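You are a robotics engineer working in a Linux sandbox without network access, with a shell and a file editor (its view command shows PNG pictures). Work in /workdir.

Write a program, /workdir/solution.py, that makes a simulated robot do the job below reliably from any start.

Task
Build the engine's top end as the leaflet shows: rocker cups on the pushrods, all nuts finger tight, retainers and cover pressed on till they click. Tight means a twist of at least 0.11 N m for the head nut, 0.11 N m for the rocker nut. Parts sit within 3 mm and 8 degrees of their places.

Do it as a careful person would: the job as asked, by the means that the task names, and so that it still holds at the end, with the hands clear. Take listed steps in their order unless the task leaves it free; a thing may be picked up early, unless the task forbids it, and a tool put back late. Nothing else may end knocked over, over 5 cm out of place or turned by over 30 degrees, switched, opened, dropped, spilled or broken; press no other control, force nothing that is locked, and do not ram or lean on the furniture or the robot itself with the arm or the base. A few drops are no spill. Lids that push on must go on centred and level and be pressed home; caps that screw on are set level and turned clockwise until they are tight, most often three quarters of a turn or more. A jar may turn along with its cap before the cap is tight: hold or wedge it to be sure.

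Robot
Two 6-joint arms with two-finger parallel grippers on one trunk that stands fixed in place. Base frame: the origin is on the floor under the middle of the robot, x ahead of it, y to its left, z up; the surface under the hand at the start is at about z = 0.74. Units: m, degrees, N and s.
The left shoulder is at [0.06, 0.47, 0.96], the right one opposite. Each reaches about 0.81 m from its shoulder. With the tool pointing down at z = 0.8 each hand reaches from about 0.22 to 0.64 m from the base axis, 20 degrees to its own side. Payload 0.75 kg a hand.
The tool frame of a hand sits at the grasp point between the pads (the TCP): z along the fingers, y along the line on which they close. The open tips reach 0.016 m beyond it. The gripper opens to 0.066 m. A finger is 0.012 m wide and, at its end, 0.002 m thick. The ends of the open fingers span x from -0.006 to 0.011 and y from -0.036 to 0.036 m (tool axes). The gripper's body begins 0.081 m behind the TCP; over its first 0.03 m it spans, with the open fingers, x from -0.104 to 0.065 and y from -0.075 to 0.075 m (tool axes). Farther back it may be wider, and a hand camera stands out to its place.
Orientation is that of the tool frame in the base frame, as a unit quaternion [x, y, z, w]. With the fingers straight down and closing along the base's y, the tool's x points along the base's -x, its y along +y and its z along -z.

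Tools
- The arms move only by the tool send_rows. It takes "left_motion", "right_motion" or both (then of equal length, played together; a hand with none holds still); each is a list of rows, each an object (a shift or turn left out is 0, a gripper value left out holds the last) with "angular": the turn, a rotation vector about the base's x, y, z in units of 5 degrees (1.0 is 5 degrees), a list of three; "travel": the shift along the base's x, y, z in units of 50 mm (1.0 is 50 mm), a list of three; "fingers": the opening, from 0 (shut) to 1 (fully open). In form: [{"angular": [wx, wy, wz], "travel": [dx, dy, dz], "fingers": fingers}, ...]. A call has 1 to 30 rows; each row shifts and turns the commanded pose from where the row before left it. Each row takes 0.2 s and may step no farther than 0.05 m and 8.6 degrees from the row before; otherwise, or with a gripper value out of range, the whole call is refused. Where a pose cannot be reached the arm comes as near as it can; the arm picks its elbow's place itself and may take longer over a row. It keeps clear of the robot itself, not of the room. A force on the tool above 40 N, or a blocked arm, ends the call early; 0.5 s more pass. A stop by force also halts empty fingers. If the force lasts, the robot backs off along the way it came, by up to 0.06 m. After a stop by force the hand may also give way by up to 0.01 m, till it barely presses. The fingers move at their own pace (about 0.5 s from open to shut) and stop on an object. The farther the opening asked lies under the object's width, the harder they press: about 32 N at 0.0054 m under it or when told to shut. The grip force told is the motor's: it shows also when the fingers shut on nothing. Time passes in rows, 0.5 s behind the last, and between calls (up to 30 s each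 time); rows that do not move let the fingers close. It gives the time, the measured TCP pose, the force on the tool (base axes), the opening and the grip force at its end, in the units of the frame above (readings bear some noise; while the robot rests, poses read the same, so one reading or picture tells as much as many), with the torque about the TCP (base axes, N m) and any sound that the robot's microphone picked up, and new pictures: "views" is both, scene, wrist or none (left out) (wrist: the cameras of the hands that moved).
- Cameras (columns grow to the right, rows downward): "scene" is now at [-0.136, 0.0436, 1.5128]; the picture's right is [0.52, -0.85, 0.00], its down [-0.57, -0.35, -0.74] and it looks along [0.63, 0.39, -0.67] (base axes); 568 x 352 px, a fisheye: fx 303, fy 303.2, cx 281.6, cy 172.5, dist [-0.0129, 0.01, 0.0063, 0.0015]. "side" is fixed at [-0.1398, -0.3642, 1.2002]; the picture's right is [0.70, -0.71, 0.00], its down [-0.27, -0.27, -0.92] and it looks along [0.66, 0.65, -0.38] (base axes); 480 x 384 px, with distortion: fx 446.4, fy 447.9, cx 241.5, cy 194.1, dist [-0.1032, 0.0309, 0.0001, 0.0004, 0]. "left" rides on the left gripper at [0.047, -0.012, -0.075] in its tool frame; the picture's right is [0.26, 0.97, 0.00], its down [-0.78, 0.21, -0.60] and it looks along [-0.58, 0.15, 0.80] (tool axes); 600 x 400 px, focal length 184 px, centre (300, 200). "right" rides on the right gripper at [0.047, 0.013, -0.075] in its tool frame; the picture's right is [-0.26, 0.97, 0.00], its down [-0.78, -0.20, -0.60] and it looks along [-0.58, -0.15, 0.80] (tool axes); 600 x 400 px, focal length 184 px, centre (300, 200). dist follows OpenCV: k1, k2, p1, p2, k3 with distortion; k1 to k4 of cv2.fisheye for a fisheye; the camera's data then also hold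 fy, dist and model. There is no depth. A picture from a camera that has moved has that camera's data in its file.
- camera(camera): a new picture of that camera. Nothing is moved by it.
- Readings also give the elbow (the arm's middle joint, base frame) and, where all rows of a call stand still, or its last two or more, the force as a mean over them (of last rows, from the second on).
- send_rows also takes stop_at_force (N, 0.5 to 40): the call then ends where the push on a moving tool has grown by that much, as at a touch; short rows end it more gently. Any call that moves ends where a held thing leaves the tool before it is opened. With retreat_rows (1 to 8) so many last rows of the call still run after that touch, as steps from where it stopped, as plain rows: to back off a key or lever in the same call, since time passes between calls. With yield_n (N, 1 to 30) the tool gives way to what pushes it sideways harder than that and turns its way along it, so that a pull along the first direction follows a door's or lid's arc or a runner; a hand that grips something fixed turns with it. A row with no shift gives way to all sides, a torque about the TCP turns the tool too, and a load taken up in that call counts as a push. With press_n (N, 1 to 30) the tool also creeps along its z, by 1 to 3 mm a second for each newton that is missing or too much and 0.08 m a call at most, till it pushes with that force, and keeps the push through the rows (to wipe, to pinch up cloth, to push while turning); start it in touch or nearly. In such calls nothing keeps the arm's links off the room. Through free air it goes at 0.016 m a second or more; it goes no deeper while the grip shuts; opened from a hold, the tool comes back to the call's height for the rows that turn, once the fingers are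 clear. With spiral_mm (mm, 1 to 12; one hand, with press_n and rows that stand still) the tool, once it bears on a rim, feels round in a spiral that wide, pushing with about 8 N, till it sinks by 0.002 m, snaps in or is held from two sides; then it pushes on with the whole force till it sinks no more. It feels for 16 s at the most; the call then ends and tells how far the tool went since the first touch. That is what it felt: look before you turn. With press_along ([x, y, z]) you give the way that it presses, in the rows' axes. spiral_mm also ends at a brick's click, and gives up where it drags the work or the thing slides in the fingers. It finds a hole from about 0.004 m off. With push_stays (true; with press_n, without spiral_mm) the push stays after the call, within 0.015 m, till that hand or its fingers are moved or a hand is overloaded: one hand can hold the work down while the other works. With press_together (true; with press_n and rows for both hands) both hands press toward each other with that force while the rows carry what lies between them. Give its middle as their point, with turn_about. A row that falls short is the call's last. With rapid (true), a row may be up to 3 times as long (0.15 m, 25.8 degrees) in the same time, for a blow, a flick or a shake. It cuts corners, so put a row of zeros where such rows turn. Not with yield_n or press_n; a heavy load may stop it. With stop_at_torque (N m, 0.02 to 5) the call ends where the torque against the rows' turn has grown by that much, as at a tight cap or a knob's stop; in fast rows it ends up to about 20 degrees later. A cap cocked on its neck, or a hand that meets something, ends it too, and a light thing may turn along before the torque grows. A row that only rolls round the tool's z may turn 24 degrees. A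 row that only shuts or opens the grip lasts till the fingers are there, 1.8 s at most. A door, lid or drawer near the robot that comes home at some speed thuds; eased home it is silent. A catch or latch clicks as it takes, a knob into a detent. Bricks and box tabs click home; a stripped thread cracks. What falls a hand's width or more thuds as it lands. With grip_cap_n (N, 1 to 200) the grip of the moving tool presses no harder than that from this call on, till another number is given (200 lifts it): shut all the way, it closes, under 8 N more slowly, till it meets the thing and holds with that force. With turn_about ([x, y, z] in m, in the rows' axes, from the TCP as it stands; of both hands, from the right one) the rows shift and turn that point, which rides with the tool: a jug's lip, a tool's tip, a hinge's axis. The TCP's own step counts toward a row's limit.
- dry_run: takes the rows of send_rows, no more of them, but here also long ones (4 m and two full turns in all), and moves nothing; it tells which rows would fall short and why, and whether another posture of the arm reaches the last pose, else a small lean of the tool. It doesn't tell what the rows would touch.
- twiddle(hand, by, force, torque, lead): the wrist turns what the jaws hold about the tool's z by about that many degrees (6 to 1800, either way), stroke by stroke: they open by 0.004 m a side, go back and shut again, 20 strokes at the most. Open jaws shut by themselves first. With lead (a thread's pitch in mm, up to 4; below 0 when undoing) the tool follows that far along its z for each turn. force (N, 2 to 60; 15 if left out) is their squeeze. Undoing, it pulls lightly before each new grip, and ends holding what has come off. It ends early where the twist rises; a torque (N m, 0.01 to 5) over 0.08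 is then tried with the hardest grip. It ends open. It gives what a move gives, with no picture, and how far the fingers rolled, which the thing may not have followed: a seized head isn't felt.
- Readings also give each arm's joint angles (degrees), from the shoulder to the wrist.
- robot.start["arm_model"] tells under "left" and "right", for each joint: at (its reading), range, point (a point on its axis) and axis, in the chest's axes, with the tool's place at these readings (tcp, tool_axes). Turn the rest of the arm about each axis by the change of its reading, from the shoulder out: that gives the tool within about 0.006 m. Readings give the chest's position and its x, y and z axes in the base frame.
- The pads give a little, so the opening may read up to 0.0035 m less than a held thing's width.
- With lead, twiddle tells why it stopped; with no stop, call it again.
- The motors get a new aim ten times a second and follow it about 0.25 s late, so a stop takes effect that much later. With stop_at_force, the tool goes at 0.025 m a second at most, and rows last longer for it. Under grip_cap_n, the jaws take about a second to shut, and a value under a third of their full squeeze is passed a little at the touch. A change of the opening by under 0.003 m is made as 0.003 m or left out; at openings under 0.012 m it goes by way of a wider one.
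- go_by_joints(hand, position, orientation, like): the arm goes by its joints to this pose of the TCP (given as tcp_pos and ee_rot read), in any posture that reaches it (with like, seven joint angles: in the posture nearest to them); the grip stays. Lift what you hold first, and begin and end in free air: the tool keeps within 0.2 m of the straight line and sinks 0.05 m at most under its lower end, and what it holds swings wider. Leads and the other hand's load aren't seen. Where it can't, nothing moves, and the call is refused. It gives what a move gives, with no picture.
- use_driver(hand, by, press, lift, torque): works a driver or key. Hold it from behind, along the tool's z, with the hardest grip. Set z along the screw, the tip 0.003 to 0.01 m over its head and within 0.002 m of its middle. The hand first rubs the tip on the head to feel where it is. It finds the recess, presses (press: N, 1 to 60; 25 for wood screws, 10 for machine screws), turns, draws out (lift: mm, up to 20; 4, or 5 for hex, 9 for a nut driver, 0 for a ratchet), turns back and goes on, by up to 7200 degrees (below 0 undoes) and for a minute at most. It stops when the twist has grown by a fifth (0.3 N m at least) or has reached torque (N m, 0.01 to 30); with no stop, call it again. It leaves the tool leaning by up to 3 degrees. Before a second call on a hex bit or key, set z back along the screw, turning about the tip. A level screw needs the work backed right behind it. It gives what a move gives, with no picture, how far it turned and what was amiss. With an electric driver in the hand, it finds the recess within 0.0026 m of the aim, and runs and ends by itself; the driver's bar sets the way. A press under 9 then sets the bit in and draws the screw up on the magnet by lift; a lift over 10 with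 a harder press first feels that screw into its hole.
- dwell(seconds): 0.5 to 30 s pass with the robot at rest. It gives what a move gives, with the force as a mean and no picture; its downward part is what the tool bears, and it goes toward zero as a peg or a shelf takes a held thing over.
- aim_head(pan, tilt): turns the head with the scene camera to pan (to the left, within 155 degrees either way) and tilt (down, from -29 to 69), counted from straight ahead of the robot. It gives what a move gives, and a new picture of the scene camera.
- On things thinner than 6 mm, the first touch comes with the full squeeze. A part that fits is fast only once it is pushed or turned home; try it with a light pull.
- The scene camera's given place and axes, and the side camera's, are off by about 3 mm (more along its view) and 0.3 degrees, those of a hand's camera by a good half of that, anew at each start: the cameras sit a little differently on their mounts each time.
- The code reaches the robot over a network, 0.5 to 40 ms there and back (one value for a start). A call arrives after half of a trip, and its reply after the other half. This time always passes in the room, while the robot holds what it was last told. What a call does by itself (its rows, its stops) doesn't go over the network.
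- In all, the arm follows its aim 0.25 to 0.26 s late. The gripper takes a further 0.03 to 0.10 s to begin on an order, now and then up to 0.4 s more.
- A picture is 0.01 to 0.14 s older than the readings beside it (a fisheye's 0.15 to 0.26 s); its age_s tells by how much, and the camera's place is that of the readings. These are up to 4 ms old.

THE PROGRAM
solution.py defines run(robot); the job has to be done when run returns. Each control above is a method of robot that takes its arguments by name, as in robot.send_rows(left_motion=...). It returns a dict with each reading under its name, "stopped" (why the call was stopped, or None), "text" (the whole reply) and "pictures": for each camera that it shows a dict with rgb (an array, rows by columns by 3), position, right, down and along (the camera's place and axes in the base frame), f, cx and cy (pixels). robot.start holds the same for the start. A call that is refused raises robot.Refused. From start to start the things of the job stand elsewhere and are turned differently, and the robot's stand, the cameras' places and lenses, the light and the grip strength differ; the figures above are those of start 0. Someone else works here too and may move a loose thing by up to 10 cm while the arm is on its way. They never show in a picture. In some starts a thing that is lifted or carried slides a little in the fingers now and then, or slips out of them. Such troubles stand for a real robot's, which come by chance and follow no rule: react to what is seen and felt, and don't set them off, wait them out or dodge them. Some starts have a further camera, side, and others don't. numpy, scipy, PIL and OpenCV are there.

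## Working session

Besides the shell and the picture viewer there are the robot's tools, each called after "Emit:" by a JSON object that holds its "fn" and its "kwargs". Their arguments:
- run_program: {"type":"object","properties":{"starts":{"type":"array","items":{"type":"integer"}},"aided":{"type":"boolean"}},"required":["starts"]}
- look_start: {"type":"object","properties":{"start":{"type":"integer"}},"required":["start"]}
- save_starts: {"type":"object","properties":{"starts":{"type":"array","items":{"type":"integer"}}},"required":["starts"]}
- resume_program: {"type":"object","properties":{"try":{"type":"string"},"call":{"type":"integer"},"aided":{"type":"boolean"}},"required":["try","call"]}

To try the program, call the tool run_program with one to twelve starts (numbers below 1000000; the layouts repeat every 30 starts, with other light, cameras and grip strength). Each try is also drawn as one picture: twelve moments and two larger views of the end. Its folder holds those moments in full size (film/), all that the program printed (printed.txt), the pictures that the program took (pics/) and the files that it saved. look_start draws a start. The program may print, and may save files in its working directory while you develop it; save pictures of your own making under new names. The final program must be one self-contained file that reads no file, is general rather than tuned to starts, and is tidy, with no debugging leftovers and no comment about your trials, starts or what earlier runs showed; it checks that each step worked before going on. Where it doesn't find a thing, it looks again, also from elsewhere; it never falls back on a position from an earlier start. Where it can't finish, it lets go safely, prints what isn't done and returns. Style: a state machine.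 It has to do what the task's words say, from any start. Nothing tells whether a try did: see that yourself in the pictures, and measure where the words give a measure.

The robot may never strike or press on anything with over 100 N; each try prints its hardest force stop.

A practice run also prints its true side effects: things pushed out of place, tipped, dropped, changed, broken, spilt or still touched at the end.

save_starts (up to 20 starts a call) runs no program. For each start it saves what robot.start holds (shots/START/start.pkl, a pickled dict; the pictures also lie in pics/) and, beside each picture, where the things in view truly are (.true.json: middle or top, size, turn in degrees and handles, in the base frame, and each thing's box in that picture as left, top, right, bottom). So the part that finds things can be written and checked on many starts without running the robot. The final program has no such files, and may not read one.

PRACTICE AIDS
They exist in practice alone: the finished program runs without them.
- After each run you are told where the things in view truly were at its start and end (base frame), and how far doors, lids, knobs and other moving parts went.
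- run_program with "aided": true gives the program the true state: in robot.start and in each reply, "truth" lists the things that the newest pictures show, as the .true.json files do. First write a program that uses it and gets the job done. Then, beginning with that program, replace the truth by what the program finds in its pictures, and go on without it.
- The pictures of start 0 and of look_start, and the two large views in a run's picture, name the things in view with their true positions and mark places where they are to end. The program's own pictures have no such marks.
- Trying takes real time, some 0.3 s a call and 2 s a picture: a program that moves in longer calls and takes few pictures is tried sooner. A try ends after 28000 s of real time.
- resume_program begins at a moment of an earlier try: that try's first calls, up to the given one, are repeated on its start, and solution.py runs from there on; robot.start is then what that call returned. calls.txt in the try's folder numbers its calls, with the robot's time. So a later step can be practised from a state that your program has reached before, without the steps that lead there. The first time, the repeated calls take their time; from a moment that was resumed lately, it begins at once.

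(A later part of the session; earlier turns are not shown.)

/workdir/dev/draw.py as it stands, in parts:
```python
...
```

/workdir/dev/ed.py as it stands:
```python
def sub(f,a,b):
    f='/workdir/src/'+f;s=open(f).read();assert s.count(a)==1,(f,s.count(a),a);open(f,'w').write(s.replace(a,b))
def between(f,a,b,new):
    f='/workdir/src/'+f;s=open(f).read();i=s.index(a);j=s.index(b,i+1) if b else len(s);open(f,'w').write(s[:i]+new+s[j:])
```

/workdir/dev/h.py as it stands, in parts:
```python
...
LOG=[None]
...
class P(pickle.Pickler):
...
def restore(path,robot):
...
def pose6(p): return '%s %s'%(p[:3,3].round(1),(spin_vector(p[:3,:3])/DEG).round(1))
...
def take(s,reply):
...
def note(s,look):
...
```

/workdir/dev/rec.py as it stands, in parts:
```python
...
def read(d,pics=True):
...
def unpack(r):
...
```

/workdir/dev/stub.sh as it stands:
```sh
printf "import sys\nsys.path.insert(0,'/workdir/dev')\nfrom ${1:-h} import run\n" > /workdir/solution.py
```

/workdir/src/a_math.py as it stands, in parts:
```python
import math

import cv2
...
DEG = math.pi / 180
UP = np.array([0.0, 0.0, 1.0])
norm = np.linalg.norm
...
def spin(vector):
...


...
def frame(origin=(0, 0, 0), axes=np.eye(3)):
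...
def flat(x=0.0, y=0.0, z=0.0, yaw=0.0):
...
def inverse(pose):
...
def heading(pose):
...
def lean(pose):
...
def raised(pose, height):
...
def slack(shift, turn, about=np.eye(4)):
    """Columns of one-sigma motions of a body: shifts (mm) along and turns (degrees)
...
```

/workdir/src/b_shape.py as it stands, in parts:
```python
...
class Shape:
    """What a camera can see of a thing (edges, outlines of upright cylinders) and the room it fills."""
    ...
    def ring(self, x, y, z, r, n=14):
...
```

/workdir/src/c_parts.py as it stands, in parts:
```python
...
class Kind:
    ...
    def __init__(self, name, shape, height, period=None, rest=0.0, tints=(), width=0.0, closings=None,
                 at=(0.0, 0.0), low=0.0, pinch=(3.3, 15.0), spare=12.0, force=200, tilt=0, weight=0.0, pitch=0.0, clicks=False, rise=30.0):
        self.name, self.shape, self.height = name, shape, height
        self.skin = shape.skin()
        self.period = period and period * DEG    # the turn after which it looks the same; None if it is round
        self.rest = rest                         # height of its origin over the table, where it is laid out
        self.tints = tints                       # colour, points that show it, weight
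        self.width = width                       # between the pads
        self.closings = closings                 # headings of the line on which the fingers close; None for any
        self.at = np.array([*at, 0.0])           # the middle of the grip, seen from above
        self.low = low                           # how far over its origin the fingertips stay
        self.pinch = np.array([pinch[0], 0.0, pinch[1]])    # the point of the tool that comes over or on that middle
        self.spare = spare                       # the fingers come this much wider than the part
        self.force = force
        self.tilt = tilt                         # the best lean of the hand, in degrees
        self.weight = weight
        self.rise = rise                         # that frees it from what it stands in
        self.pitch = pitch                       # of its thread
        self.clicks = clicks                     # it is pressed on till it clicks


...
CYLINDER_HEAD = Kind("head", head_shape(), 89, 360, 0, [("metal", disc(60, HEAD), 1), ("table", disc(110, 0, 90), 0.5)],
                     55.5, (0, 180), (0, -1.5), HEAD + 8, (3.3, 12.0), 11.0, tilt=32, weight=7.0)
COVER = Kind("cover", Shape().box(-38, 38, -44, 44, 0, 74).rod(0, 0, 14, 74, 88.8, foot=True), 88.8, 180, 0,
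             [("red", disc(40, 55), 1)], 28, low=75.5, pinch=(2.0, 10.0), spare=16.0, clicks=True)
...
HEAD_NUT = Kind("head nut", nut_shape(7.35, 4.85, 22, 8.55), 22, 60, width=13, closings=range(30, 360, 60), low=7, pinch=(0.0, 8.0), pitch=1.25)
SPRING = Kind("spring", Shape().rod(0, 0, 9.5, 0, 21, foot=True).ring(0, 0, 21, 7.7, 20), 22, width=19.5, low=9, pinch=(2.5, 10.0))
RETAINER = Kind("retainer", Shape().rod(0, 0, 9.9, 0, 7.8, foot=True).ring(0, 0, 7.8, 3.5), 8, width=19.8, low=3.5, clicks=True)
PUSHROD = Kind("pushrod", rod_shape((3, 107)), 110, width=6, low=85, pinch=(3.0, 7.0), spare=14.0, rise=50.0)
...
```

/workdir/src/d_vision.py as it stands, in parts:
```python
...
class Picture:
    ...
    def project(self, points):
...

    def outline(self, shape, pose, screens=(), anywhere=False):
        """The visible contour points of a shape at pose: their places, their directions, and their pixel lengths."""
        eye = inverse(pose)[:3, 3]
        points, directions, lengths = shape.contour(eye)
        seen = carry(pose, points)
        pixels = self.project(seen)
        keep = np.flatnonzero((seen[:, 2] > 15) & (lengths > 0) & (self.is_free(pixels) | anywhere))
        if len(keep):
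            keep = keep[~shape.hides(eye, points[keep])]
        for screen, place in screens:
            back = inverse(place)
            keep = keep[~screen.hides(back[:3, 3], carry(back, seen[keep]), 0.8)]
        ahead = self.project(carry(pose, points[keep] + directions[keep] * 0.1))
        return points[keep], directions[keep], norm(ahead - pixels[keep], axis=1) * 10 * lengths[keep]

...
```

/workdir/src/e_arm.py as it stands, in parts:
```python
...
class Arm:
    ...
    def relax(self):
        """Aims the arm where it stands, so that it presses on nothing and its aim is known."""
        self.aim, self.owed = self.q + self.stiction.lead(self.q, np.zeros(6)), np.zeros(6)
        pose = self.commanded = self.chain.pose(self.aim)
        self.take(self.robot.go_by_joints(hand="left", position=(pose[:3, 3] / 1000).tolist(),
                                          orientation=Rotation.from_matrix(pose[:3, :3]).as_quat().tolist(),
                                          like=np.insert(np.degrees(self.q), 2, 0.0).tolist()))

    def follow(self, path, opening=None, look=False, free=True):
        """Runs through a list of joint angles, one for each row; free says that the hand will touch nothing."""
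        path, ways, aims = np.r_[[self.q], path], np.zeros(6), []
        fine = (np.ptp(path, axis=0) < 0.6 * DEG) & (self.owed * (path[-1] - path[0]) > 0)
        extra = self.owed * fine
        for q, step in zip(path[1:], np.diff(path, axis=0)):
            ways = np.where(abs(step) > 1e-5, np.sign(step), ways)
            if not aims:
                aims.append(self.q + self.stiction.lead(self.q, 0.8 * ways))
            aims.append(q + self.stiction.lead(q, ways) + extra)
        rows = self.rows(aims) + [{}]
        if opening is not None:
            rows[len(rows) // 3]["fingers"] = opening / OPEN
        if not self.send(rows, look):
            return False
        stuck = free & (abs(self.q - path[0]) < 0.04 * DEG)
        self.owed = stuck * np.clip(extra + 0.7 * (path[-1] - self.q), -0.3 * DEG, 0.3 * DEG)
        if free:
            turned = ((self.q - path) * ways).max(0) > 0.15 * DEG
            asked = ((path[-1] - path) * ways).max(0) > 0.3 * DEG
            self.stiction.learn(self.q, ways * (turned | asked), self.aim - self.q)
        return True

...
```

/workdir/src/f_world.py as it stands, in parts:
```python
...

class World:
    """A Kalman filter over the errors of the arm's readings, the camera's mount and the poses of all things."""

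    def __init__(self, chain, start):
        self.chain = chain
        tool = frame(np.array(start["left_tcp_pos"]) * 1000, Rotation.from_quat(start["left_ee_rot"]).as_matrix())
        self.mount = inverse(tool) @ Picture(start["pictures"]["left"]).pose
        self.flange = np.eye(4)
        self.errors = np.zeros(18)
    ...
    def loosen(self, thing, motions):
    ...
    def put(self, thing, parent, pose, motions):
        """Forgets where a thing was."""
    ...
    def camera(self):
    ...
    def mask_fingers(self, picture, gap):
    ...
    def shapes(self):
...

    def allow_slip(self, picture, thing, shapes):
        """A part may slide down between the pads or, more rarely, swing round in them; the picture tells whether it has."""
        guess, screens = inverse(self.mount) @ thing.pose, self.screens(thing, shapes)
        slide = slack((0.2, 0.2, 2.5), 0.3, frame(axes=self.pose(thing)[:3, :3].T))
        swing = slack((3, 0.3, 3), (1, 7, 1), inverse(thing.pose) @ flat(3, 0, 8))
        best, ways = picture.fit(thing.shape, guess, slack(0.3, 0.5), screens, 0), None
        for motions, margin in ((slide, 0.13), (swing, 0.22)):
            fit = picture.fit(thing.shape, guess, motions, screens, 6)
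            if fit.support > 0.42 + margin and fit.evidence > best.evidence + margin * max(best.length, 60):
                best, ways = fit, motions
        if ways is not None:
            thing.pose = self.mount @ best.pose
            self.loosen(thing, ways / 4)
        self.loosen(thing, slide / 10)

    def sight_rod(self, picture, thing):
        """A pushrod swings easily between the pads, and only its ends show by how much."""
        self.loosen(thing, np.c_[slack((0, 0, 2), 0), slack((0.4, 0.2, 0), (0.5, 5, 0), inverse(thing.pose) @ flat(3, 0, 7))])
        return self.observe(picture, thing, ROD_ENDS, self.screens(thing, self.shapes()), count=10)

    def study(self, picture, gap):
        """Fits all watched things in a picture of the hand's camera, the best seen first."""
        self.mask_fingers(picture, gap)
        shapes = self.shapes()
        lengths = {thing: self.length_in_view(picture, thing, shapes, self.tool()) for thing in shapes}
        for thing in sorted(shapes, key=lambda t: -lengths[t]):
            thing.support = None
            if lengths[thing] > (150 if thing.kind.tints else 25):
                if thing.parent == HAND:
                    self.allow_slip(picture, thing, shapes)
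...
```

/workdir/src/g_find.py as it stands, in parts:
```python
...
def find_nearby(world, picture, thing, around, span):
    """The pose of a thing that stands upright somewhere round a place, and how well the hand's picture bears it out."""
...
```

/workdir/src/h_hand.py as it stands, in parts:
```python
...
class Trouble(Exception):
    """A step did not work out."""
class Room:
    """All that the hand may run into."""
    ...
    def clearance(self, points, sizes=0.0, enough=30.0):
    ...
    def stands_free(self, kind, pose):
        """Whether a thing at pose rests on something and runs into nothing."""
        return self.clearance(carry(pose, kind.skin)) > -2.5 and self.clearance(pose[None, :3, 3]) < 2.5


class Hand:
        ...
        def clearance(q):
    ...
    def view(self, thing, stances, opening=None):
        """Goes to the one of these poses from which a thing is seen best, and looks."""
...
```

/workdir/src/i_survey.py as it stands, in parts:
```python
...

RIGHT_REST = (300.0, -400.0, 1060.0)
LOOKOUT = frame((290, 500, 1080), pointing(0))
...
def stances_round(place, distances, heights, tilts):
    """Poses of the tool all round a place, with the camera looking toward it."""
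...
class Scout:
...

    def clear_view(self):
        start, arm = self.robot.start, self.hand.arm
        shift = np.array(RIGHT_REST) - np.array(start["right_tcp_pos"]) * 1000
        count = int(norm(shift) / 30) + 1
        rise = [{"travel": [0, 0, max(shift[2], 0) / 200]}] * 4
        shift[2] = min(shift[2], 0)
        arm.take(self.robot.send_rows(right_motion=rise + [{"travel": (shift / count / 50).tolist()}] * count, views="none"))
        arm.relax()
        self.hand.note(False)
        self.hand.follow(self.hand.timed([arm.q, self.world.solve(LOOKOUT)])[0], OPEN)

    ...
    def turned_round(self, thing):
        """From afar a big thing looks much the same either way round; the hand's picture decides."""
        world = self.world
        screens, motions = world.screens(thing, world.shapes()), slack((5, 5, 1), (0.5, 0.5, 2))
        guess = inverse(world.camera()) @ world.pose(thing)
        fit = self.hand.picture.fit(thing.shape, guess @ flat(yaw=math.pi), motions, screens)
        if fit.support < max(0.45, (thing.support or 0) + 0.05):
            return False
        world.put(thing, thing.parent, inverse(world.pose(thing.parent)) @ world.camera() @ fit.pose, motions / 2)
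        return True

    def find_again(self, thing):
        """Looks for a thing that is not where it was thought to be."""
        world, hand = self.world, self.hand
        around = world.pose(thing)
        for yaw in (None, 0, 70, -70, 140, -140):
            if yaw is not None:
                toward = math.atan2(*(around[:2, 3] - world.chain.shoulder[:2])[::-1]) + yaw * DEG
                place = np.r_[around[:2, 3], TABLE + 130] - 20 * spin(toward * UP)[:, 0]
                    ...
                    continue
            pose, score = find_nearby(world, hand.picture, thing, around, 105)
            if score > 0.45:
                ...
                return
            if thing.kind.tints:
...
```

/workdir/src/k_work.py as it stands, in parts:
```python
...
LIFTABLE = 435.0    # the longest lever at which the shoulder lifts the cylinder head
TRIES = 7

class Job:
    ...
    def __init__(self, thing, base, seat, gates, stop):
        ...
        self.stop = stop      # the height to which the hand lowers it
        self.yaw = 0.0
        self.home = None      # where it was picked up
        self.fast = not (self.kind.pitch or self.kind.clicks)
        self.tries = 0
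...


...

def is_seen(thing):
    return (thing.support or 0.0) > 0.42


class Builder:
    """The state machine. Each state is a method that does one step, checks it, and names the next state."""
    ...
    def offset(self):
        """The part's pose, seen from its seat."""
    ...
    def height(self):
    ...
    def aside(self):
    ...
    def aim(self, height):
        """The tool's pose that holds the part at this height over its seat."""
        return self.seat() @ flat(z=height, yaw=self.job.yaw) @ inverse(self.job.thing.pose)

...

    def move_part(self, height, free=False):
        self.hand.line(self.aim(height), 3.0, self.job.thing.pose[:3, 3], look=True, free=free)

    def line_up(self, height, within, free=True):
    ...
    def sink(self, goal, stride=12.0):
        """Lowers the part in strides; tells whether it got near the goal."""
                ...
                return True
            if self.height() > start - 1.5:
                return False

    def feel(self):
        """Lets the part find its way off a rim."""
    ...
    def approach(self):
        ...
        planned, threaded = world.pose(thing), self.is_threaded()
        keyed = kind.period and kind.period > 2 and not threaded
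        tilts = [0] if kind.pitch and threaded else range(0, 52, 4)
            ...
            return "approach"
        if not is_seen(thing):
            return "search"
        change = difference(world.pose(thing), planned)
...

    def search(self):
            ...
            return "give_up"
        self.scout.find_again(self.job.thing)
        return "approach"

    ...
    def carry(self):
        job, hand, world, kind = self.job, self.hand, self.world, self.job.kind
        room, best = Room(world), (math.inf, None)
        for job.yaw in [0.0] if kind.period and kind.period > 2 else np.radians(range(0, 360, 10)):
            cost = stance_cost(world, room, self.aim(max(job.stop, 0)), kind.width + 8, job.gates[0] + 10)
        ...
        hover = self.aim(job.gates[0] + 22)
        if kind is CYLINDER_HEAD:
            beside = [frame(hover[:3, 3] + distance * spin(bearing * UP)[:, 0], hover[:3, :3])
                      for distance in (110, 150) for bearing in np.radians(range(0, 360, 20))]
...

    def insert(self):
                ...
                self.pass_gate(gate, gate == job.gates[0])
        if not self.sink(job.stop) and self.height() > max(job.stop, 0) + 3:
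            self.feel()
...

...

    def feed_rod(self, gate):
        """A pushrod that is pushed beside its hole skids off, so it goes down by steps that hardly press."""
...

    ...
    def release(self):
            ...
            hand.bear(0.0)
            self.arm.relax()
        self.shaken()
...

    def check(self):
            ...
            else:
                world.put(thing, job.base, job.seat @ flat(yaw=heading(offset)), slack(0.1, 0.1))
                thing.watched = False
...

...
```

View /workdir/tmp/r_1.png

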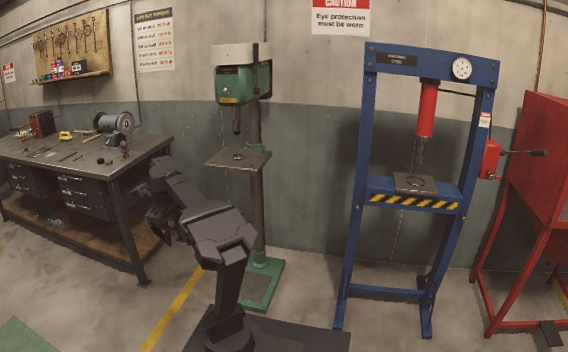

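```bash
cd /workdir; cat dev/t11.py dev/t14.py dev/rec.py dev/v.py
```

```text
"""support of a held part over slides"""
from h import *
import sys
def models():
    a=DOWEL.shape
    b=Shape().rod(0,0,4.9,0.6,19.2,top=False).ring(0,0,20,4.25,16).ring(0,0,0.6,4.8,16);b.cylinders.append((0,0,4.25,19,20))
    c=Shape().rod(0,0,4.9,0.6,19.2,top=True).ring(0,0,20,4.25,16).ring(0,0,0.6,4.8,16);c.cylinders.append((0,0,4.25,19,20))
    return a,b,c
for run,ck,ns in(('025_start7',12,range(13,23)),('025_start1',12,range(13,24)),('025_start1',32,range(33,41)),('025_start3',12,range(13,22))):
    d='/workdir/runs/'+run;c=read(d);f=sorted(glob.glob(d+'/ck_%04d*'%(ck-1)))[0]
    class R: Refused=Exception
    b=restore(f,R());w=b.world;th=b.job.thing
    World.allow_slip=lambda *a:None
    M=models();th.shape=M[1]
    for n in range(ck,ns[-1]+1):
        nm,k,r=c[n];r=unpack(r)
        if 'left_tcp_pos' not in r: continue
        b.arm.reply=None;_take=type(b.arm).take;b.robot.start=r;b.arm.take(r)
        look='left' in r['pictures']
        if th.parent==HAND: th.watched=False
        b.hand.note(look)
        if k.get('left_motion',[{}])[0].get('fingers')==0: w.pinch(th);print(run,'pinch',th.pose[:3,3].round(1))
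        if th.parent==HAND and look:
            pic=b.hand.picture;th.watched=True;sc=w.screens(th,w.shapes())
            for m in M:
                fs=[pic.refine(m,inverse(w.mount)@th.pose@flat(z=-dz),slack(.15,.2),np.zeros(6),sc,(2.,1.5)) for dz in range(-4,7)]
                print(n if m is M[0] else '  ',' '.join('%2d'%(100*f.support) for f in fs),'len %.0f'%fs[4].length,end=' | ')
            print()
from h import *
d='/workdir/runs/028_start1';c=read(d);base=88
class R: n=0
for ck,n in (('ck_0415_973.60.pkl',415),('ck_0416_978.90.pkl',416)):
    b=restore(d+'/'+ck,R);w=b.world;th=b.job.thing
    r=unpack(c[n-base][2]);pic=Picture(r['pictures']['left']);w.mask_fingers(pic,b.arm.gap)
    print(pose6(th.pose),lean(th.pose)/DEG)
    f=w.sight_rod(pic,th);print(f.support,f.length,pose6(th.pose),lean(th.pose)/DEG,pose6(b.offset()),[ (t['centre']) for t in r['truth'] if 'pushrod' in t['name']],carry(w.pose(th),(0,0,55)))
    uv=pic.project(carry(inverse(w.mount)@th.pose,pic.outline(th.kind.shape,inverse(w.mount)@th.pose)[0]))
    im=cv2.resize(pic.rgb[:260,260:400,::-1],None,fx=4,fy=4,interpolation=cv2.INTER_CUBIC)
    for u in uv: cv2.circle(im,tuple((((u-(260,0)+.5)*4-.5)*8).astype(int)),8,(0,255,255),-1,cv2.LINE_AA,3)
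    ims=globals().setdefault('I',[]);ims.append(im)
cv2.imwrite('/workdir/tmp/m.png',np.hstack(ims))
"""Development only: records calls, so that a try can be gone through again offline."""
import pickle,os,time,traceback,glob,json,cv2,numpy as np
class Rec:
    def __init__(s,robot):
        s._r=robot;s.start=robot.start;s.Refused=robot.Refused;s.n=0;s._f=open('calls.pkl','wb');s._put('start',{},robot.start)
    def _put(s,name,kw,r):
        if isinstance(r,dict):
            r=dict(r);r['pictures']={k:{**p,'rgb':cv2.imencode('.png',np.asarray(p['rgb']),[cv2.IMWRITE_PNG_COMPRESSION,1])[1]} for k,p in (r.get('pictures') or {}).items()}
        pickle.dump((name,kw,r),s._f);s._f.flush()
    def __getattr__(s,name):
        def call(**kw):
            s.n+=1
            try: r=getattr(s._r,name)(**kw)
            except s.Refused as e: s._put(name,kw,str(e));raise
            s._put(name,kw,r);s.last=r;return r
        return call
def read(d,pics=True):
    out=[];f=open(d+'/calls.pkl','rb')
    while True:
        try: c=pickle.load(f)
        except EOFError: return out
        out.append(c)
def unpack(r):
    return {**r,'pictures':{k:{**p,'rgb':cv2.imdecode(p['rgb'],1)} for k,p in r['pictures'].items()}}
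class End(BaseException): pass
class Play:
    class Refused(Exception): pass
    def __init__(s,d,upto=10**9): s.c=read(d);s.start=unpack(s.c[0][2]);s.n=0;s.upto=upto
    def __getattr__(s,name):
        def call(**kw):
            s.n+=1
            if s.n>=len(s.c) or s.n>s.upto: raise End
            nm,k,r=s.c[s.n]
            if nm!=name: print('DIVERGED',s.n,nm,name);raise End
            if isinstance(r,str): raise s.Refused(r)
            s.last=unpack(r);return s.last
        return call
from g import *
import time
for _f in sorted(glob.glob('/workdir/src/*.py')): exec(compile(open(_f).read(),_f,'exec'))
exec(open('/workdir/dev/draw.py').read())
HAND_CAM=frame((47.2,-12.4,-75.6),Rotation.from_matrix([[0.2563,-0.7756,-0.5768],[0.9666,0.2055,0.1531],[-0.0002,-0.5968,0.8024]]).as_matrix())
def maskf(pic,gap,cam=HAND_CAM,grow=4):
    for points in both_sides(FINGER, gap) + both_sides(KNUCKLE, gap): pic.cover(carry(inverse(cam), points),grow)
```

```bash
cd /workdir/dev; cat > /tmp/e.py <<'E'
from ed import *
sub('a_math.py','import math\n','import copy\nimport math\n')
sub('i_survey.py','RIGHT_REST = (300.0, -400.0, 1060.0)','RIGHT_REST = (300.0, -480.0, 1030.0)')
between('i_survey.py','    def clear_view(self):','        arm.relax()','''    def clear_view(self):
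        """Parks the right arm, which has no part in the work, and lifts the left one out of the head's view."""
        arm, reply = self.hand.arm, self.robot.start
        for _ in range(4):
            shift = np.array(RIGHT_REST) - np.array(reply["right_tcp_pos"]) * 1000
            count = int(norm(shift) / 30)
            if count:
                reply = arm.take(self.robot.send_rows(right_motion=[{"travel": (shift / (count + 1) / 50).tolist()}] * (count + 1), views="none"))
''')
between('e_arm.py','''        self.take(self.robot.go_by_joints(hand="left"''','    def follow','''        try:
            self.take(self.robot.go_by_joints(hand="left", position=(pose[:3, 3] / 1000).tolist(),
                                              orientation=Rotation.from_matrix(pose[:3, :3]).as_quat().tolist(),
                                              like=np.insert(np.degrees(self.q), 2, 0.0).tolist()))
        except self.robot.Refused:
            self.aim, self.commanded = self.q.copy(), self.chain.pose(self.q)

''')
sub('d_vision.py','''    def outline(self, shape, pose''','''    def without(self, shapes):
        """The picture with the edges wiped out that belong to these shapes at their poses."""
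        keep, other = np.ones(self.free.shape, np.uint8), copy.copy(self)
        for shape, pose in shapes:
            points, directions, lengths = self.outline(shape, pose, [screen for screen in shapes if screen[0] is not shape])
            ends = [np.round(8 * self.project(carry(pose, points + way * directions))) for way in (-1.2, 1.2)]
            cv2.polylines(keep, np.stack(ends, 1).astype(np.int32), False, 0, 2, shift=3)
        other.du, other.dv, other.grain = (layer * keep[..., None] for layer in (self.du, self.dv, self.grain))
        return other

    def outline(self, shape, pose''')
between('f_world.py','    def allow_slip','    def sight_rod','''    def allow_slip(self, picture, thing, shapes):
        """A part may slide down between the pads or, more rarely, swing round in them; the picture tells whether it has."""
        guess, screens = inverse(self.mount) @ thing.pose, self.screens(thing, shapes)
        picture, pivot = picture.without(screens), inverse(thing.pose) @ flat(3, 0, 10)
        slide = slack((0.2, 0.2, 2.5), 0.3, frame(axes=self.pose(thing)[:3, :3].T))
        swing = slack((3, 0.3, 3), (1, 7, 1), pivot)
        best, ways = picture.fit(thing.shape, guess, slack(0.3, 0.5), screens, 0), None
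        angles = np.radians([0, -20, 20, -40, 40] if best.support < 0.35 else [0])
        trials = [(guess @ pivot @ frame(axes=spin((0, angle, 0))) @ inverse(pivot), swing, 0.22) for angle in angles]
        bar = best.evidence
        for start, motions, margin in [(guess, slide, 0.13)] + trials:
            fit = picture.fit(thing.shape, start, motions, screens, 6)
            gain = fit.evidence - margin * max(best.length, 60)
            if fit.support > 0.36 + margin and gain > bar:
                thing.pose, ways, bar = self.mount @ fit.pose, motions, gain
        if ways is not None:
            self.loosen(thing, ways / 4)
        self.loosen(thing, slide / 10)

    def reconsider(self, picture, thing, pose, motions, margin):
        """Takes a thing to be at another pose, if the picture bears that out better by margin."""
        fit = picture.fit(thing.shape, inverse(self.camera()) @ pose, motions, self.screens(thing, self.shapes()))
        if fit.length < 25 or fit.support < max(0.45, (thing.support or 0) + margin):
            return False
        self.put(thing, thing.parent, inverse(self.pose(thing.parent)) @ self.camera() @ fit.pose, motions / 2)
        thing.support = fit.support
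        return True

''')
between('i_survey.py','        world = self.world\n        screens, motions','    def find_again','''        pose = self.world.pose(thing) @ flat(yaw=math.pi)
        return self.world.reconsider(self.hand.picture, thing, pose, slack((5, 5, 1), (0.5, 0.5, 2)), 0.05)

''')
sub('i_survey.py','''    def find_again(self, thing):
        """Looks for a thing that is not where it was thought to be."""''','''    def find_again(self, thing, likely):
        """Looks for a thing that is not where it was thought to be, first at the likely poses."""''')
sub('i_survey.py','''            pose, score = find_nearby(''','''            if is_seen(thing) or any(world.reconsider(hand.picture, thing, pose, slack((1.5, 1.5, 1), (1, 1, 4)), 0.1) for pose in likely):
                return
            pose, score = find_nearby(''')
sub('k_work.py','''def is_seen(thing):
    return (thing.support or 0.0) > 0.42


''','''def likeliest(misses):
    """Where to aim next, after a part has landed on a rim at each of these offsets from its seat."""
    grid = np.mgrid[-2:2.1:0.2, -2:2.1:0.2].reshape(2, -1).T
    odds = np.exp(-(grid ** 2).sum(1) / 0.8)
    for miss in misses:
        odds *= 1 - 0.7 * np.exp(-((grid - miss) ** 2).sum(1) / 0.8)
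    return grid[odds.argmax()]


''')
sub('f_world.py','''class World:''','''def is_seen(thing):
    return (thing.support or 0.0) > 0.42


class World:''')
sub('k_work.py','''        self.yaw = 0.0
''','''        self.yaw = 0.0
        self.bias = (0, 0)    # how far beside its seat it is aimed
''')
sub('k_work.py','flat(z=height, yaw=self.job.yaw) @ inverse','flat(*self.job.bias, height, self.job.yaw) @ inverse')
sub('k_work.py','''            if self.height() > start - 1.5:
                return False''','''            if self.height() > start - 1.3:
                return False''')
between('k_work.py','        if not self.sink(job.stop) and','    def feed_rod','''        near = max(job.stop, 0) + (4.5 if job.kind.clicks else 3)
        if not self.sink(job.stop) and self.height() > near:
            self.feel()
            if self.height() > near:
                raise Trouble(f"the {job.kind.name} does not go home")
        return "press" if job.kind.clicks else "release"

    def pass_gate(self, gate, first):
        """Gets the part over the tip of a stud, or into the mouth of a hole. A hard push on the rim would swing it
        round between the pads, so it is rather lifted and aimed anew."""
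        job, misses = self.job, []
        within = 2.5 if first and job.kind is COVER else 0.6
        if not first and self.height() > gate + 5:
            self.sink(gate + 3)
        for attempt in range(8):
            if first or attempt or self.aside() > 1.0:
                self.line_up(gate + 3, within, first)
            misses.append(self.offset()[:2, 3])
            if self.sink(max(gate - 6, job.stop), 8.0 if job.kind.tints else 4.0) or self.height() < gate - 3:
                return
            if attempt % 4 == 3:
                self.feel()
                if self.height() < gate - 3:
                    return
            job.bias = likeliest(misses)
        raise Trouble(f"the {job.kind.name} does not go on")

''')
sub('k_work.py','''        room, best = Room(world), (math.inf, None)
''','''        room, best, job.bias = Room(world), (math.inf, None), (0, 0)
''')
sub('k_work.py','''        self.scout.find_again(self.job.thing)
''','''        self.scout.find_again(self.job.thing, [self.seat() @ flat(yaw=self.job.yaw)] + [self.job.home] * (self.job.home is not None))
''')
between('k_work.py','        if not is_seen(thing):\n            self.hand.view','            if kind is CYLINDER_HEAD:\n                world.put','''        for again in (False, True):
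            if again and not is_seen(thing):
                self.hand.view(thing, stances_round(self.seat()[:3, 3] + kind.height * UP, (0, 30), (45, 70), (0, 15)))
            if job.fast and not self.is_home():
                seat = self.seat() @ flat(yaw=0.0 if kind.keyed else heading(self.offset()))
                world.reconsider(self.hand.picture, thing, seat, slack((0.4, 0.4, 0.8), (1, 1, 2)), -0.08)
        if not is_seen(thing):
            return "search"
        if job.fast and self.is_home():
''')
sub('k_work.py','job.seat @ flat(yaw=heading(offset)), slack(0.1, 0.1))','job.seat @ flat(yaw=heading(self.offset())), slack(0.1, 0.1))')
sub('k_work.py','''    def move_part(self''','''    def is_home(self):
        turn = abs(heading(self.offset())) if self.job.kind.keyed else 0.0
        return is_seen(self.job.thing) and self.aside() < 2.5 and self.height() < 2.8 and max(lean(self.offset()), turn) < 7 * DEG

    def move_part(self''')
sub('k_work.py','keyed = kind.period and kind.period > 2 and not threaded','keyed = kind.keyed and not threaded')
sub('k_work.py','[0.0] if kind.period and kind.period > 2 else np','[0.0] if kind.keyed else np')
sub('k_work.py','TRIES = 7','TRIES = 10')
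sub('c_parts.py','''        self.rest = rest ''','''        self.keyed = (period or 0) >= 180        # it goes on one way round only
        self.rest = rest ''')
sub('c_parts.py','Shape().rod(0, 0, 9.5, 0, 21, foot=True).ring(0, 0, 21, 7.7, 20)','Shape().rod(0, 0, 9.5, 1, 22.4, foot=True).ring(0, 0, 22.4, 7.7, 20)')
sub('c_parts.py','width=19.8, low=3.5','width=19.8, low=3.0')
sub('h_hand.py','''        return self.clearance(carry(pose, kind.skin)) > -2.5 and''','''        return self.clearance(carry(raised(pose, 3.5), kind.skin)) > -2.0 and''')
E
PYTHONPATH=. python3 /tmp/e.py && python3 lint.py; cat > t15.py <<'E'
"""replays the slip test on held parts: run ck a b"""
from h import *
import h,sys
h.LOG[0]=sys.stdout
for run,ck,last in(('035_start53',17,26),('035_start55',320,336),('035_start32',31,38)):
    d='/workdir/runs/'+run;c=read(d);f=[f for f in sorted(glob.glob(d+'/ck_*')) if int(f.split('_')[-2])<=ck][-1];ck=int(f.split('_')[-2])
    class R: Refused=Exception
    b=restore(f,R());w=b.world;th=b.job.thing;b.job.bias=(0,0);print(run,f)
    for n in range(ck+1,last+1):
        nm,k,r=c[n];r=unpack(r)
        if 'left_tcp_pos' not in r and 'left' not in r['pictures']: continue
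        if 'left_tcp_pos' in r: b.robot.start=r;b.arm.take(r)
        else: b.arm.reply=r
        look='left' in r['pictures']
        if b.arm.gap>th.kind.width+3: break
        t=time.time();b.hand.note(look)
        if look: print(n,'%.2f'%(th.support or 0),th.pose[:3,3].round(1),'%.0f'%(180-lean(th.pose)/DEG),pose6(b.offset()),'%.2fs'%(time.time()-t))
E
python3 t15.py
```

```text
unused local axes slack
unused local origin slack
unused local side rod
unused local a skin
unused local x skin
unused local y skin
unused local r skin
unused local points without
unused local directions without
unused local lengths without
unused local total tints
unused local axis roll
unused local back screens
unused local swing allow_slip
unused local room view
unused local points view
unused local sizes view
unused local place find_again
unused local points stance_cost
unused local sizes stance_cost
unused local hover carry
unused globals {'run'}
unknown attrs ['start', 'Refused', 'send_rows', 'go_by_joints', 'aim_head']
unused attrs []
long lines [1522] 2027
035_start53 /workdir/runs/035_start53/ck_0017_55.80.pkl
18 0.65 [ 2.7 -0.  26.1] 0 [-0.4  0.9 11.1] [-0.2 -0.  20.2] 0.31s
19 0.62 [ 2.7 -0.1 26.1] 0 [-0.2  0.  11. ] [-0.2  0.2 20.2] 0.27s
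20 0.72 [ 2.7 -0.1 26.3] 0 [-0.1  2.6 10.8] [ 5.  -1.7 20.1] 0.33s
21 0.72 [ 2.6 -0.1 26.4] 0 [0.3 2.8 8.3] [ 5.4 -1.9 20. ] 0.30s
24 0.64 [ 2.6 -0.1 26. ] 0 [0.4 0.2 0.2] [ 5.9 -1.7 19.9] 0.29s
25 0.48 [ 2.6 -0.1 26. ] 0 [ 0.7  3.2 -0.3] [ 8.9 -2.  20.1] 0.27s
035_start55 /workdir/runs/035_start55/ck_0320_771.00.pkl
321 0.60 [ 3.   0.1 18.1] 0 [-0.4 -0.7 12. ] [-0.  -0.2 20.2] 0.30s
322 0.64 [ 3.   0.1 18. ] 1 [-0.1  0.4 12.7] [ 0.3 -0.5 20.2] 0.31s
323 0.61 [ 3.   0.1 18. ] 1 [-0.   0.6 10.3] [ 0.2 -0.5 20.2] 0.27s
324 0.68 [ 3.   0.1 18.1] 0 [ 0.4  1.9 10.4] [-0.2 -0.4 20.2] 0.28s
327 0.07 [ 3.   0.1 18.1] 0 [1.  3.1 6. ] [ 0.8 -0.7 20.1] 0.44s
328 0.10 [ 3.   0.1 18.1] 0 [0.9 3.1 5.9] [ 0.8 -0.7 20.1] 0.45s
331 0.18 [ 3.   0.1 18.1] 0 [1.7 9.  5.7] [-0.2  0.2 19.5] 0.45s
333 0.19 [ 3.   0.1 18.1] 0 [ 1.6  9.1 22.6] [-0.3  0.3 19.4] 0.44s
334 0.09 [ 3.   0.1 18.1] 0 [-0.8 -0.4 31.8] [-0.2  0.2 20.1] 0.46s
335 0.11 [ 3.   0.1 18.1] 0 [ 0.7 -0.  13.1] [ 0.2 -0.1 20. ] 0.45s
336 0.13 [ 3.   0.1 18.1] 0 [ 1.2  2.2 11.3] [ 0.7 -0.3 20.2] 0.45s
035_start32 /workdir/runs/035_start32/ck_0029_88.00.pkl
30 0.62 [ 5.3 -0.  27. ] 7 [ 0.6  0.5 11. ] [-0.  -0.2 40. ] 0.28s
31 0.53 [ 5.3 -0.  27.1] 7 [-1.   0.3 10.8] [-0.1 -0.2 39.9] 0.26s
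32 0.57 [ 5.3 -0.  27.1] 7 [-0.2  0.5 11. ] [-0.1 -0.3 39.8] 0.26s
33 0.45 [ 5.3 -0.  27.1] 7 [0.3 0.3 3.1] [-0.2 -0.1 39.8] 0.29s
34 0.47 [ 5.3 -0.  27.1] 7 [0.4 0.2 0.7] [-0.2 -0.2 39.8] 0.42s
```

```bash
cd /workdir/dev; cat > t16.py <<'E'
from h import *
d='/workdir/runs/035_start55';c=read(d)
class R: Refused=Exception
b=restore(glob.glob(d+'/ck_0334*')[0],R());w=b.world;th=b.job.thing
pic=Picture(unpack(c[334][2])['pictures']['left']);w.mask_fingers(pic,b.arm.gap)
guess=inverse(w.mount)@th.pose;sc=w.screens(th,w.shapes());pivot=inverse(th.pose)@flat(3,0,10);p2=pic.without(sc)
swing=slack((3,.3,3),(1,7,1),pivot);ims=[]
for a in (-40,-20,20,40):
    f=p2.fit(th.shape,guess@pivot@frame(axes=spin((0,a*DEG,0)))@inverse(pivot),swing,sc,6);P=w.mount@f.pose
    print(a,'%.2f %.0f'%(f.support,f.length),P[:3,3].round(1),180-lean(P)/DEG)
    uv=pic.project(carry(f.pose,pic.outline(th.shape,f.pose)[0]))
    im=cv2.resize(pic.rgb[120:220,260:360,::-1],None,fx=5,fy=5,interpolation=cv2.INTER_CUBIC)
    im[cv2.resize(abs(p2.du[120:220,260:360,0]),None,fx=5,fy=5,interpolation=0)==0]//=2
    for u in uv: cv2.circle(im,tuple((((u-(260,120)+.5)*5-.5)*8).astype(int)),10,(0,255,255),-1,cv2.LINE_AA,3)
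    ims.append(im[::-1,::-1])
cv2.imwrite('/workdir/tmp/m.png',np.hstack(ims))
E
python3 t16.py
```

```text
-40 0.19 136 [ 2.1 -0.  19.9] 34.18025903905502
-20 0.27 139 [-7.4 -0.1 16.4] 24.0717145018871
20 0.46 122 [ 6.4  0.2 15.7] 37.46768246492704
40 0.45 120 [ 6.8  0.2 15.1] 38.17517135496294
```

View /workdir/tmp/m.png

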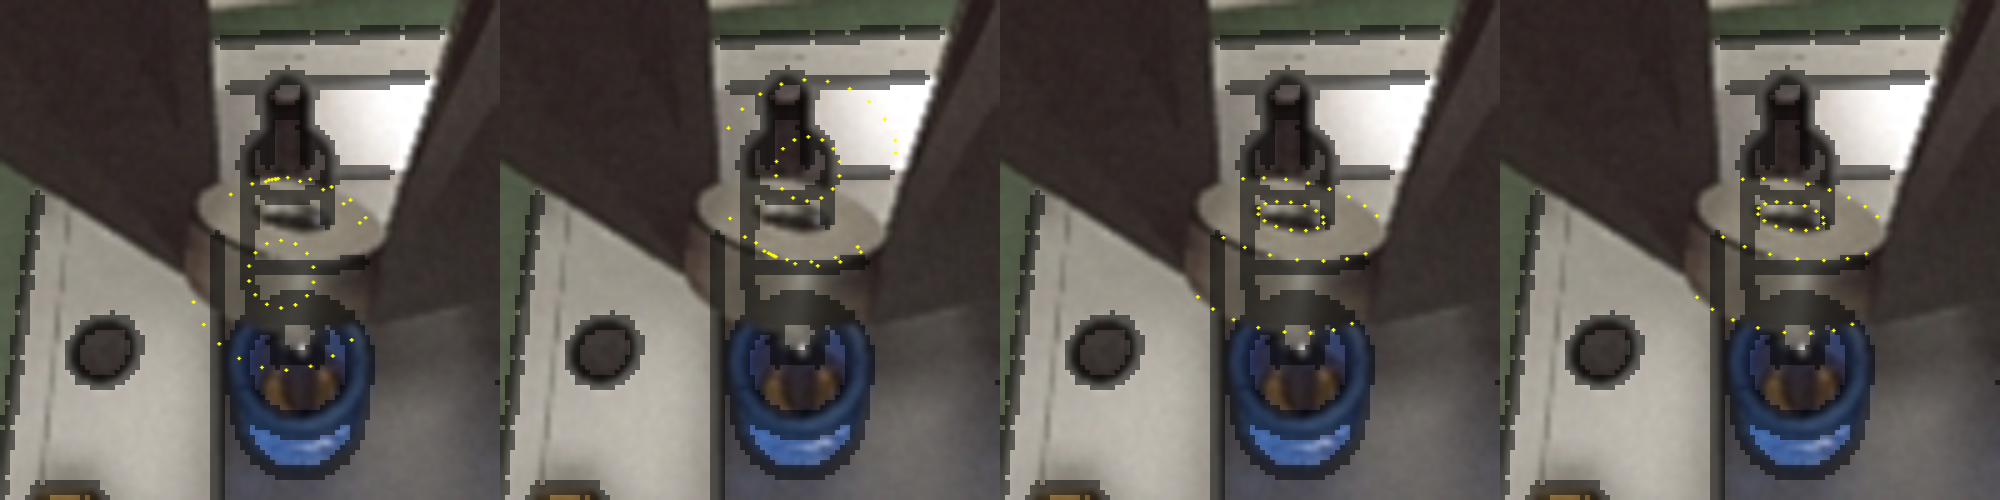

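```bash
cd /workdir/dev; cat > /tmp/e.py <<'E'
from ed import *
between('d_vision.py','    def without(self','        other.du','''    def without(self, shapes, screen):
        """The picture with the edges wiped out that belong to these shapes at their poses, but for those behind a screen."""
        keep, other = np.ones(self.free.shape, np.uint8), copy.copy(self)
        for shape, pose in shapes:
            points, directions, _ = self.outline(shape, pose, [screen] + [pair for pair in shapes if pair[0] is not shape])
            ends = [np.round(8 * self.project(carry(pose, points + way * directions))) for way in (-1.2, 1.2)]
            cv2.polylines(keep, np.stack(ends, 1).astype(np.int32), False, 0, 2, shift=3)
''')
between('f_world.py','        picture, pivot = picture.without','        for start, motions, margin','''        pivot = inverse(thing.pose) @ flat(3, 0, 10)
        slide = slack((0.2, 0.2, 2.5), 0.3, frame(axes=self.pose(thing)[:3, :3].T))
        swing = slack((3, 0.3, 3), (1, 7, 1), pivot)
        stay, angles = picture.fit(thing.shape, guess, slack(0.3, 0.5), screens, 0), np.radians([0, -20, 20, -40, 40])
        if stay.support > 0.35:
            picture, angles = picture.without(screens, (thing.shape, guess)), [0.0]
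            stay = picture.fit(thing.shape, guess, slack(0.3, 0.5), screens, 0)
        trials = [(guess @ pivot @ frame(axes=spin((0, angle, 0))) @ inverse(pivot), swing, 0.22) for angle in angles]
        bar, ways = stay.evidence, None
''')
sub('f_world.py','margin * max(best.length, 60)','margin * max(stay.length, 60)')
E
PYTHONPATH=. python3 /tmp/e.py; python3 t15.py | grep -v '^[12][0-9] 0.6'; sh stub.sh
```

```text
035_start53 /workdir/runs/035_start53/ck_0017_55.80.pkl
20 0.72 [ 2.7 -0.1 26.3] 0 [-0.1  2.6 10.8] [ 5.  -1.7 20.1] 0.30s
21 0.72 [ 2.6 -0.1 26.4] 0 [0.3 2.8 8.3] [ 5.4 -1.9 20. ] 0.27s
25 0.48 [ 2.6 -0.1 26. ] 0 [ 0.7  3.2 -0.3] [ 8.9 -2.  20.1] 0.26s
035_start55 /workdir/runs/035_start55/ck_0320_771.00.pkl
321 0.60 [ 3.   0.1 18.1] 0 [-0.4 -0.7 12. ] [-0.  -0.2 20.2] 0.27s
322 0.64 [ 3.   0.1 18. ] 1 [-0.1  0.4 12.7] [ 0.3 -0.5 20.2] 0.28s
323 0.61 [ 3.   0.1 18. ] 1 [-0.   0.6 10.3] [ 0.2 -0.5 20.2] 0.28s
324 0.68 [ 3.   0.1 18.1] 0 [ 0.4  1.9 10.4] [-0.2 -0.4 20.2] 0.26s
    SLIP [-6.3  0.2  2.7] [ 0.5 34.6 -0.1] [ 3.4  0.  -2.3]
327 0.59 [ 6.5  0.1 15.7] 35 [-0.1 -0.2  8.3] [-30.5  15.3  19.7] 0.39s
328 0.57 [ 6.5  0.1 15.7] 35 [-0.2 -0.2  8.2] [-30.4  15.2  19.7] 0.27s
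331 0.55 [ 6.5  0.1 15.6] 35 [0.7 5.8 8.3] [-31.6  16.5  19.1] 0.30s
333 0.60 [ 6.5  0.1 15.6] 35 [ 0.5  5.8 25.1] [-32.   16.7  19. ] 0.28s
334 0.52 [ 6.5  0.1 15.6] 35 [-1.9 -3.7 34.4] [-32.2  16.6  19.7] 0.28s
335 0.54 [ 6.5  0.1 15.6] 35 [-0.4 -3.3 15.6] [-31.9  16.3  19.7] 0.28s
336 0.55 [ 6.4  0.1 15.5] 35 [ 0.1 -1.  13.8] [-31.4  16.   19.8] 0.28s
035_start32 /workdir/runs/035_start32/ck_0029_88.00.pkl
30 0.62 [ 5.3 -0.  27. ] 7 [ 0.6  0.5 11. ] [-0.  -0.2 40. ] 0.28s
31 0.53 [ 5.3 -0.  27.1] 7 [-1.   0.3 10.8] [-0.1 -0.2 39.9] 0.27s
32 0.57 [ 5.3 -0.  27.1] 7 [-0.2  0.5 11. ] [-0.1 -0.3 39.8] 0.26s
33 0.45 [ 5.3 -0.  27.1] 7 [0.3 0.3 3.1] [-0.2 -0.1 39.8] 0.30s
34 0.47 [ 5.3 -0.  27.1] 7 [0.4 0.2 0.7] [-0.2 -0.2 39.8] 0.26s
```

```bash
cd /workdir/dev; cat > /tmp/e.py <<'E'
from ed import *
sub('k_work.py','''            if attempt % 4 == 3:
                self.feel()
                if self.height() < gate - 3:
                    return
''','''            if attempt % 4 == 3:
                self.feel()
                if self.height() < gate - 3:
                    return
            if lean(self.offset()) > 10 * DEG:
                raise Trouble(f"the {job.kind.name} has swung round in the fingers")
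''')
E
PYTHONPATH=. python3 /tmp/e.py; du -sh /workdir/runs; df -h /workdir | tail -1
```

```text
2.9G	/workdir/runs
/dev/vda        252G  4.5G   77G   6% /
```

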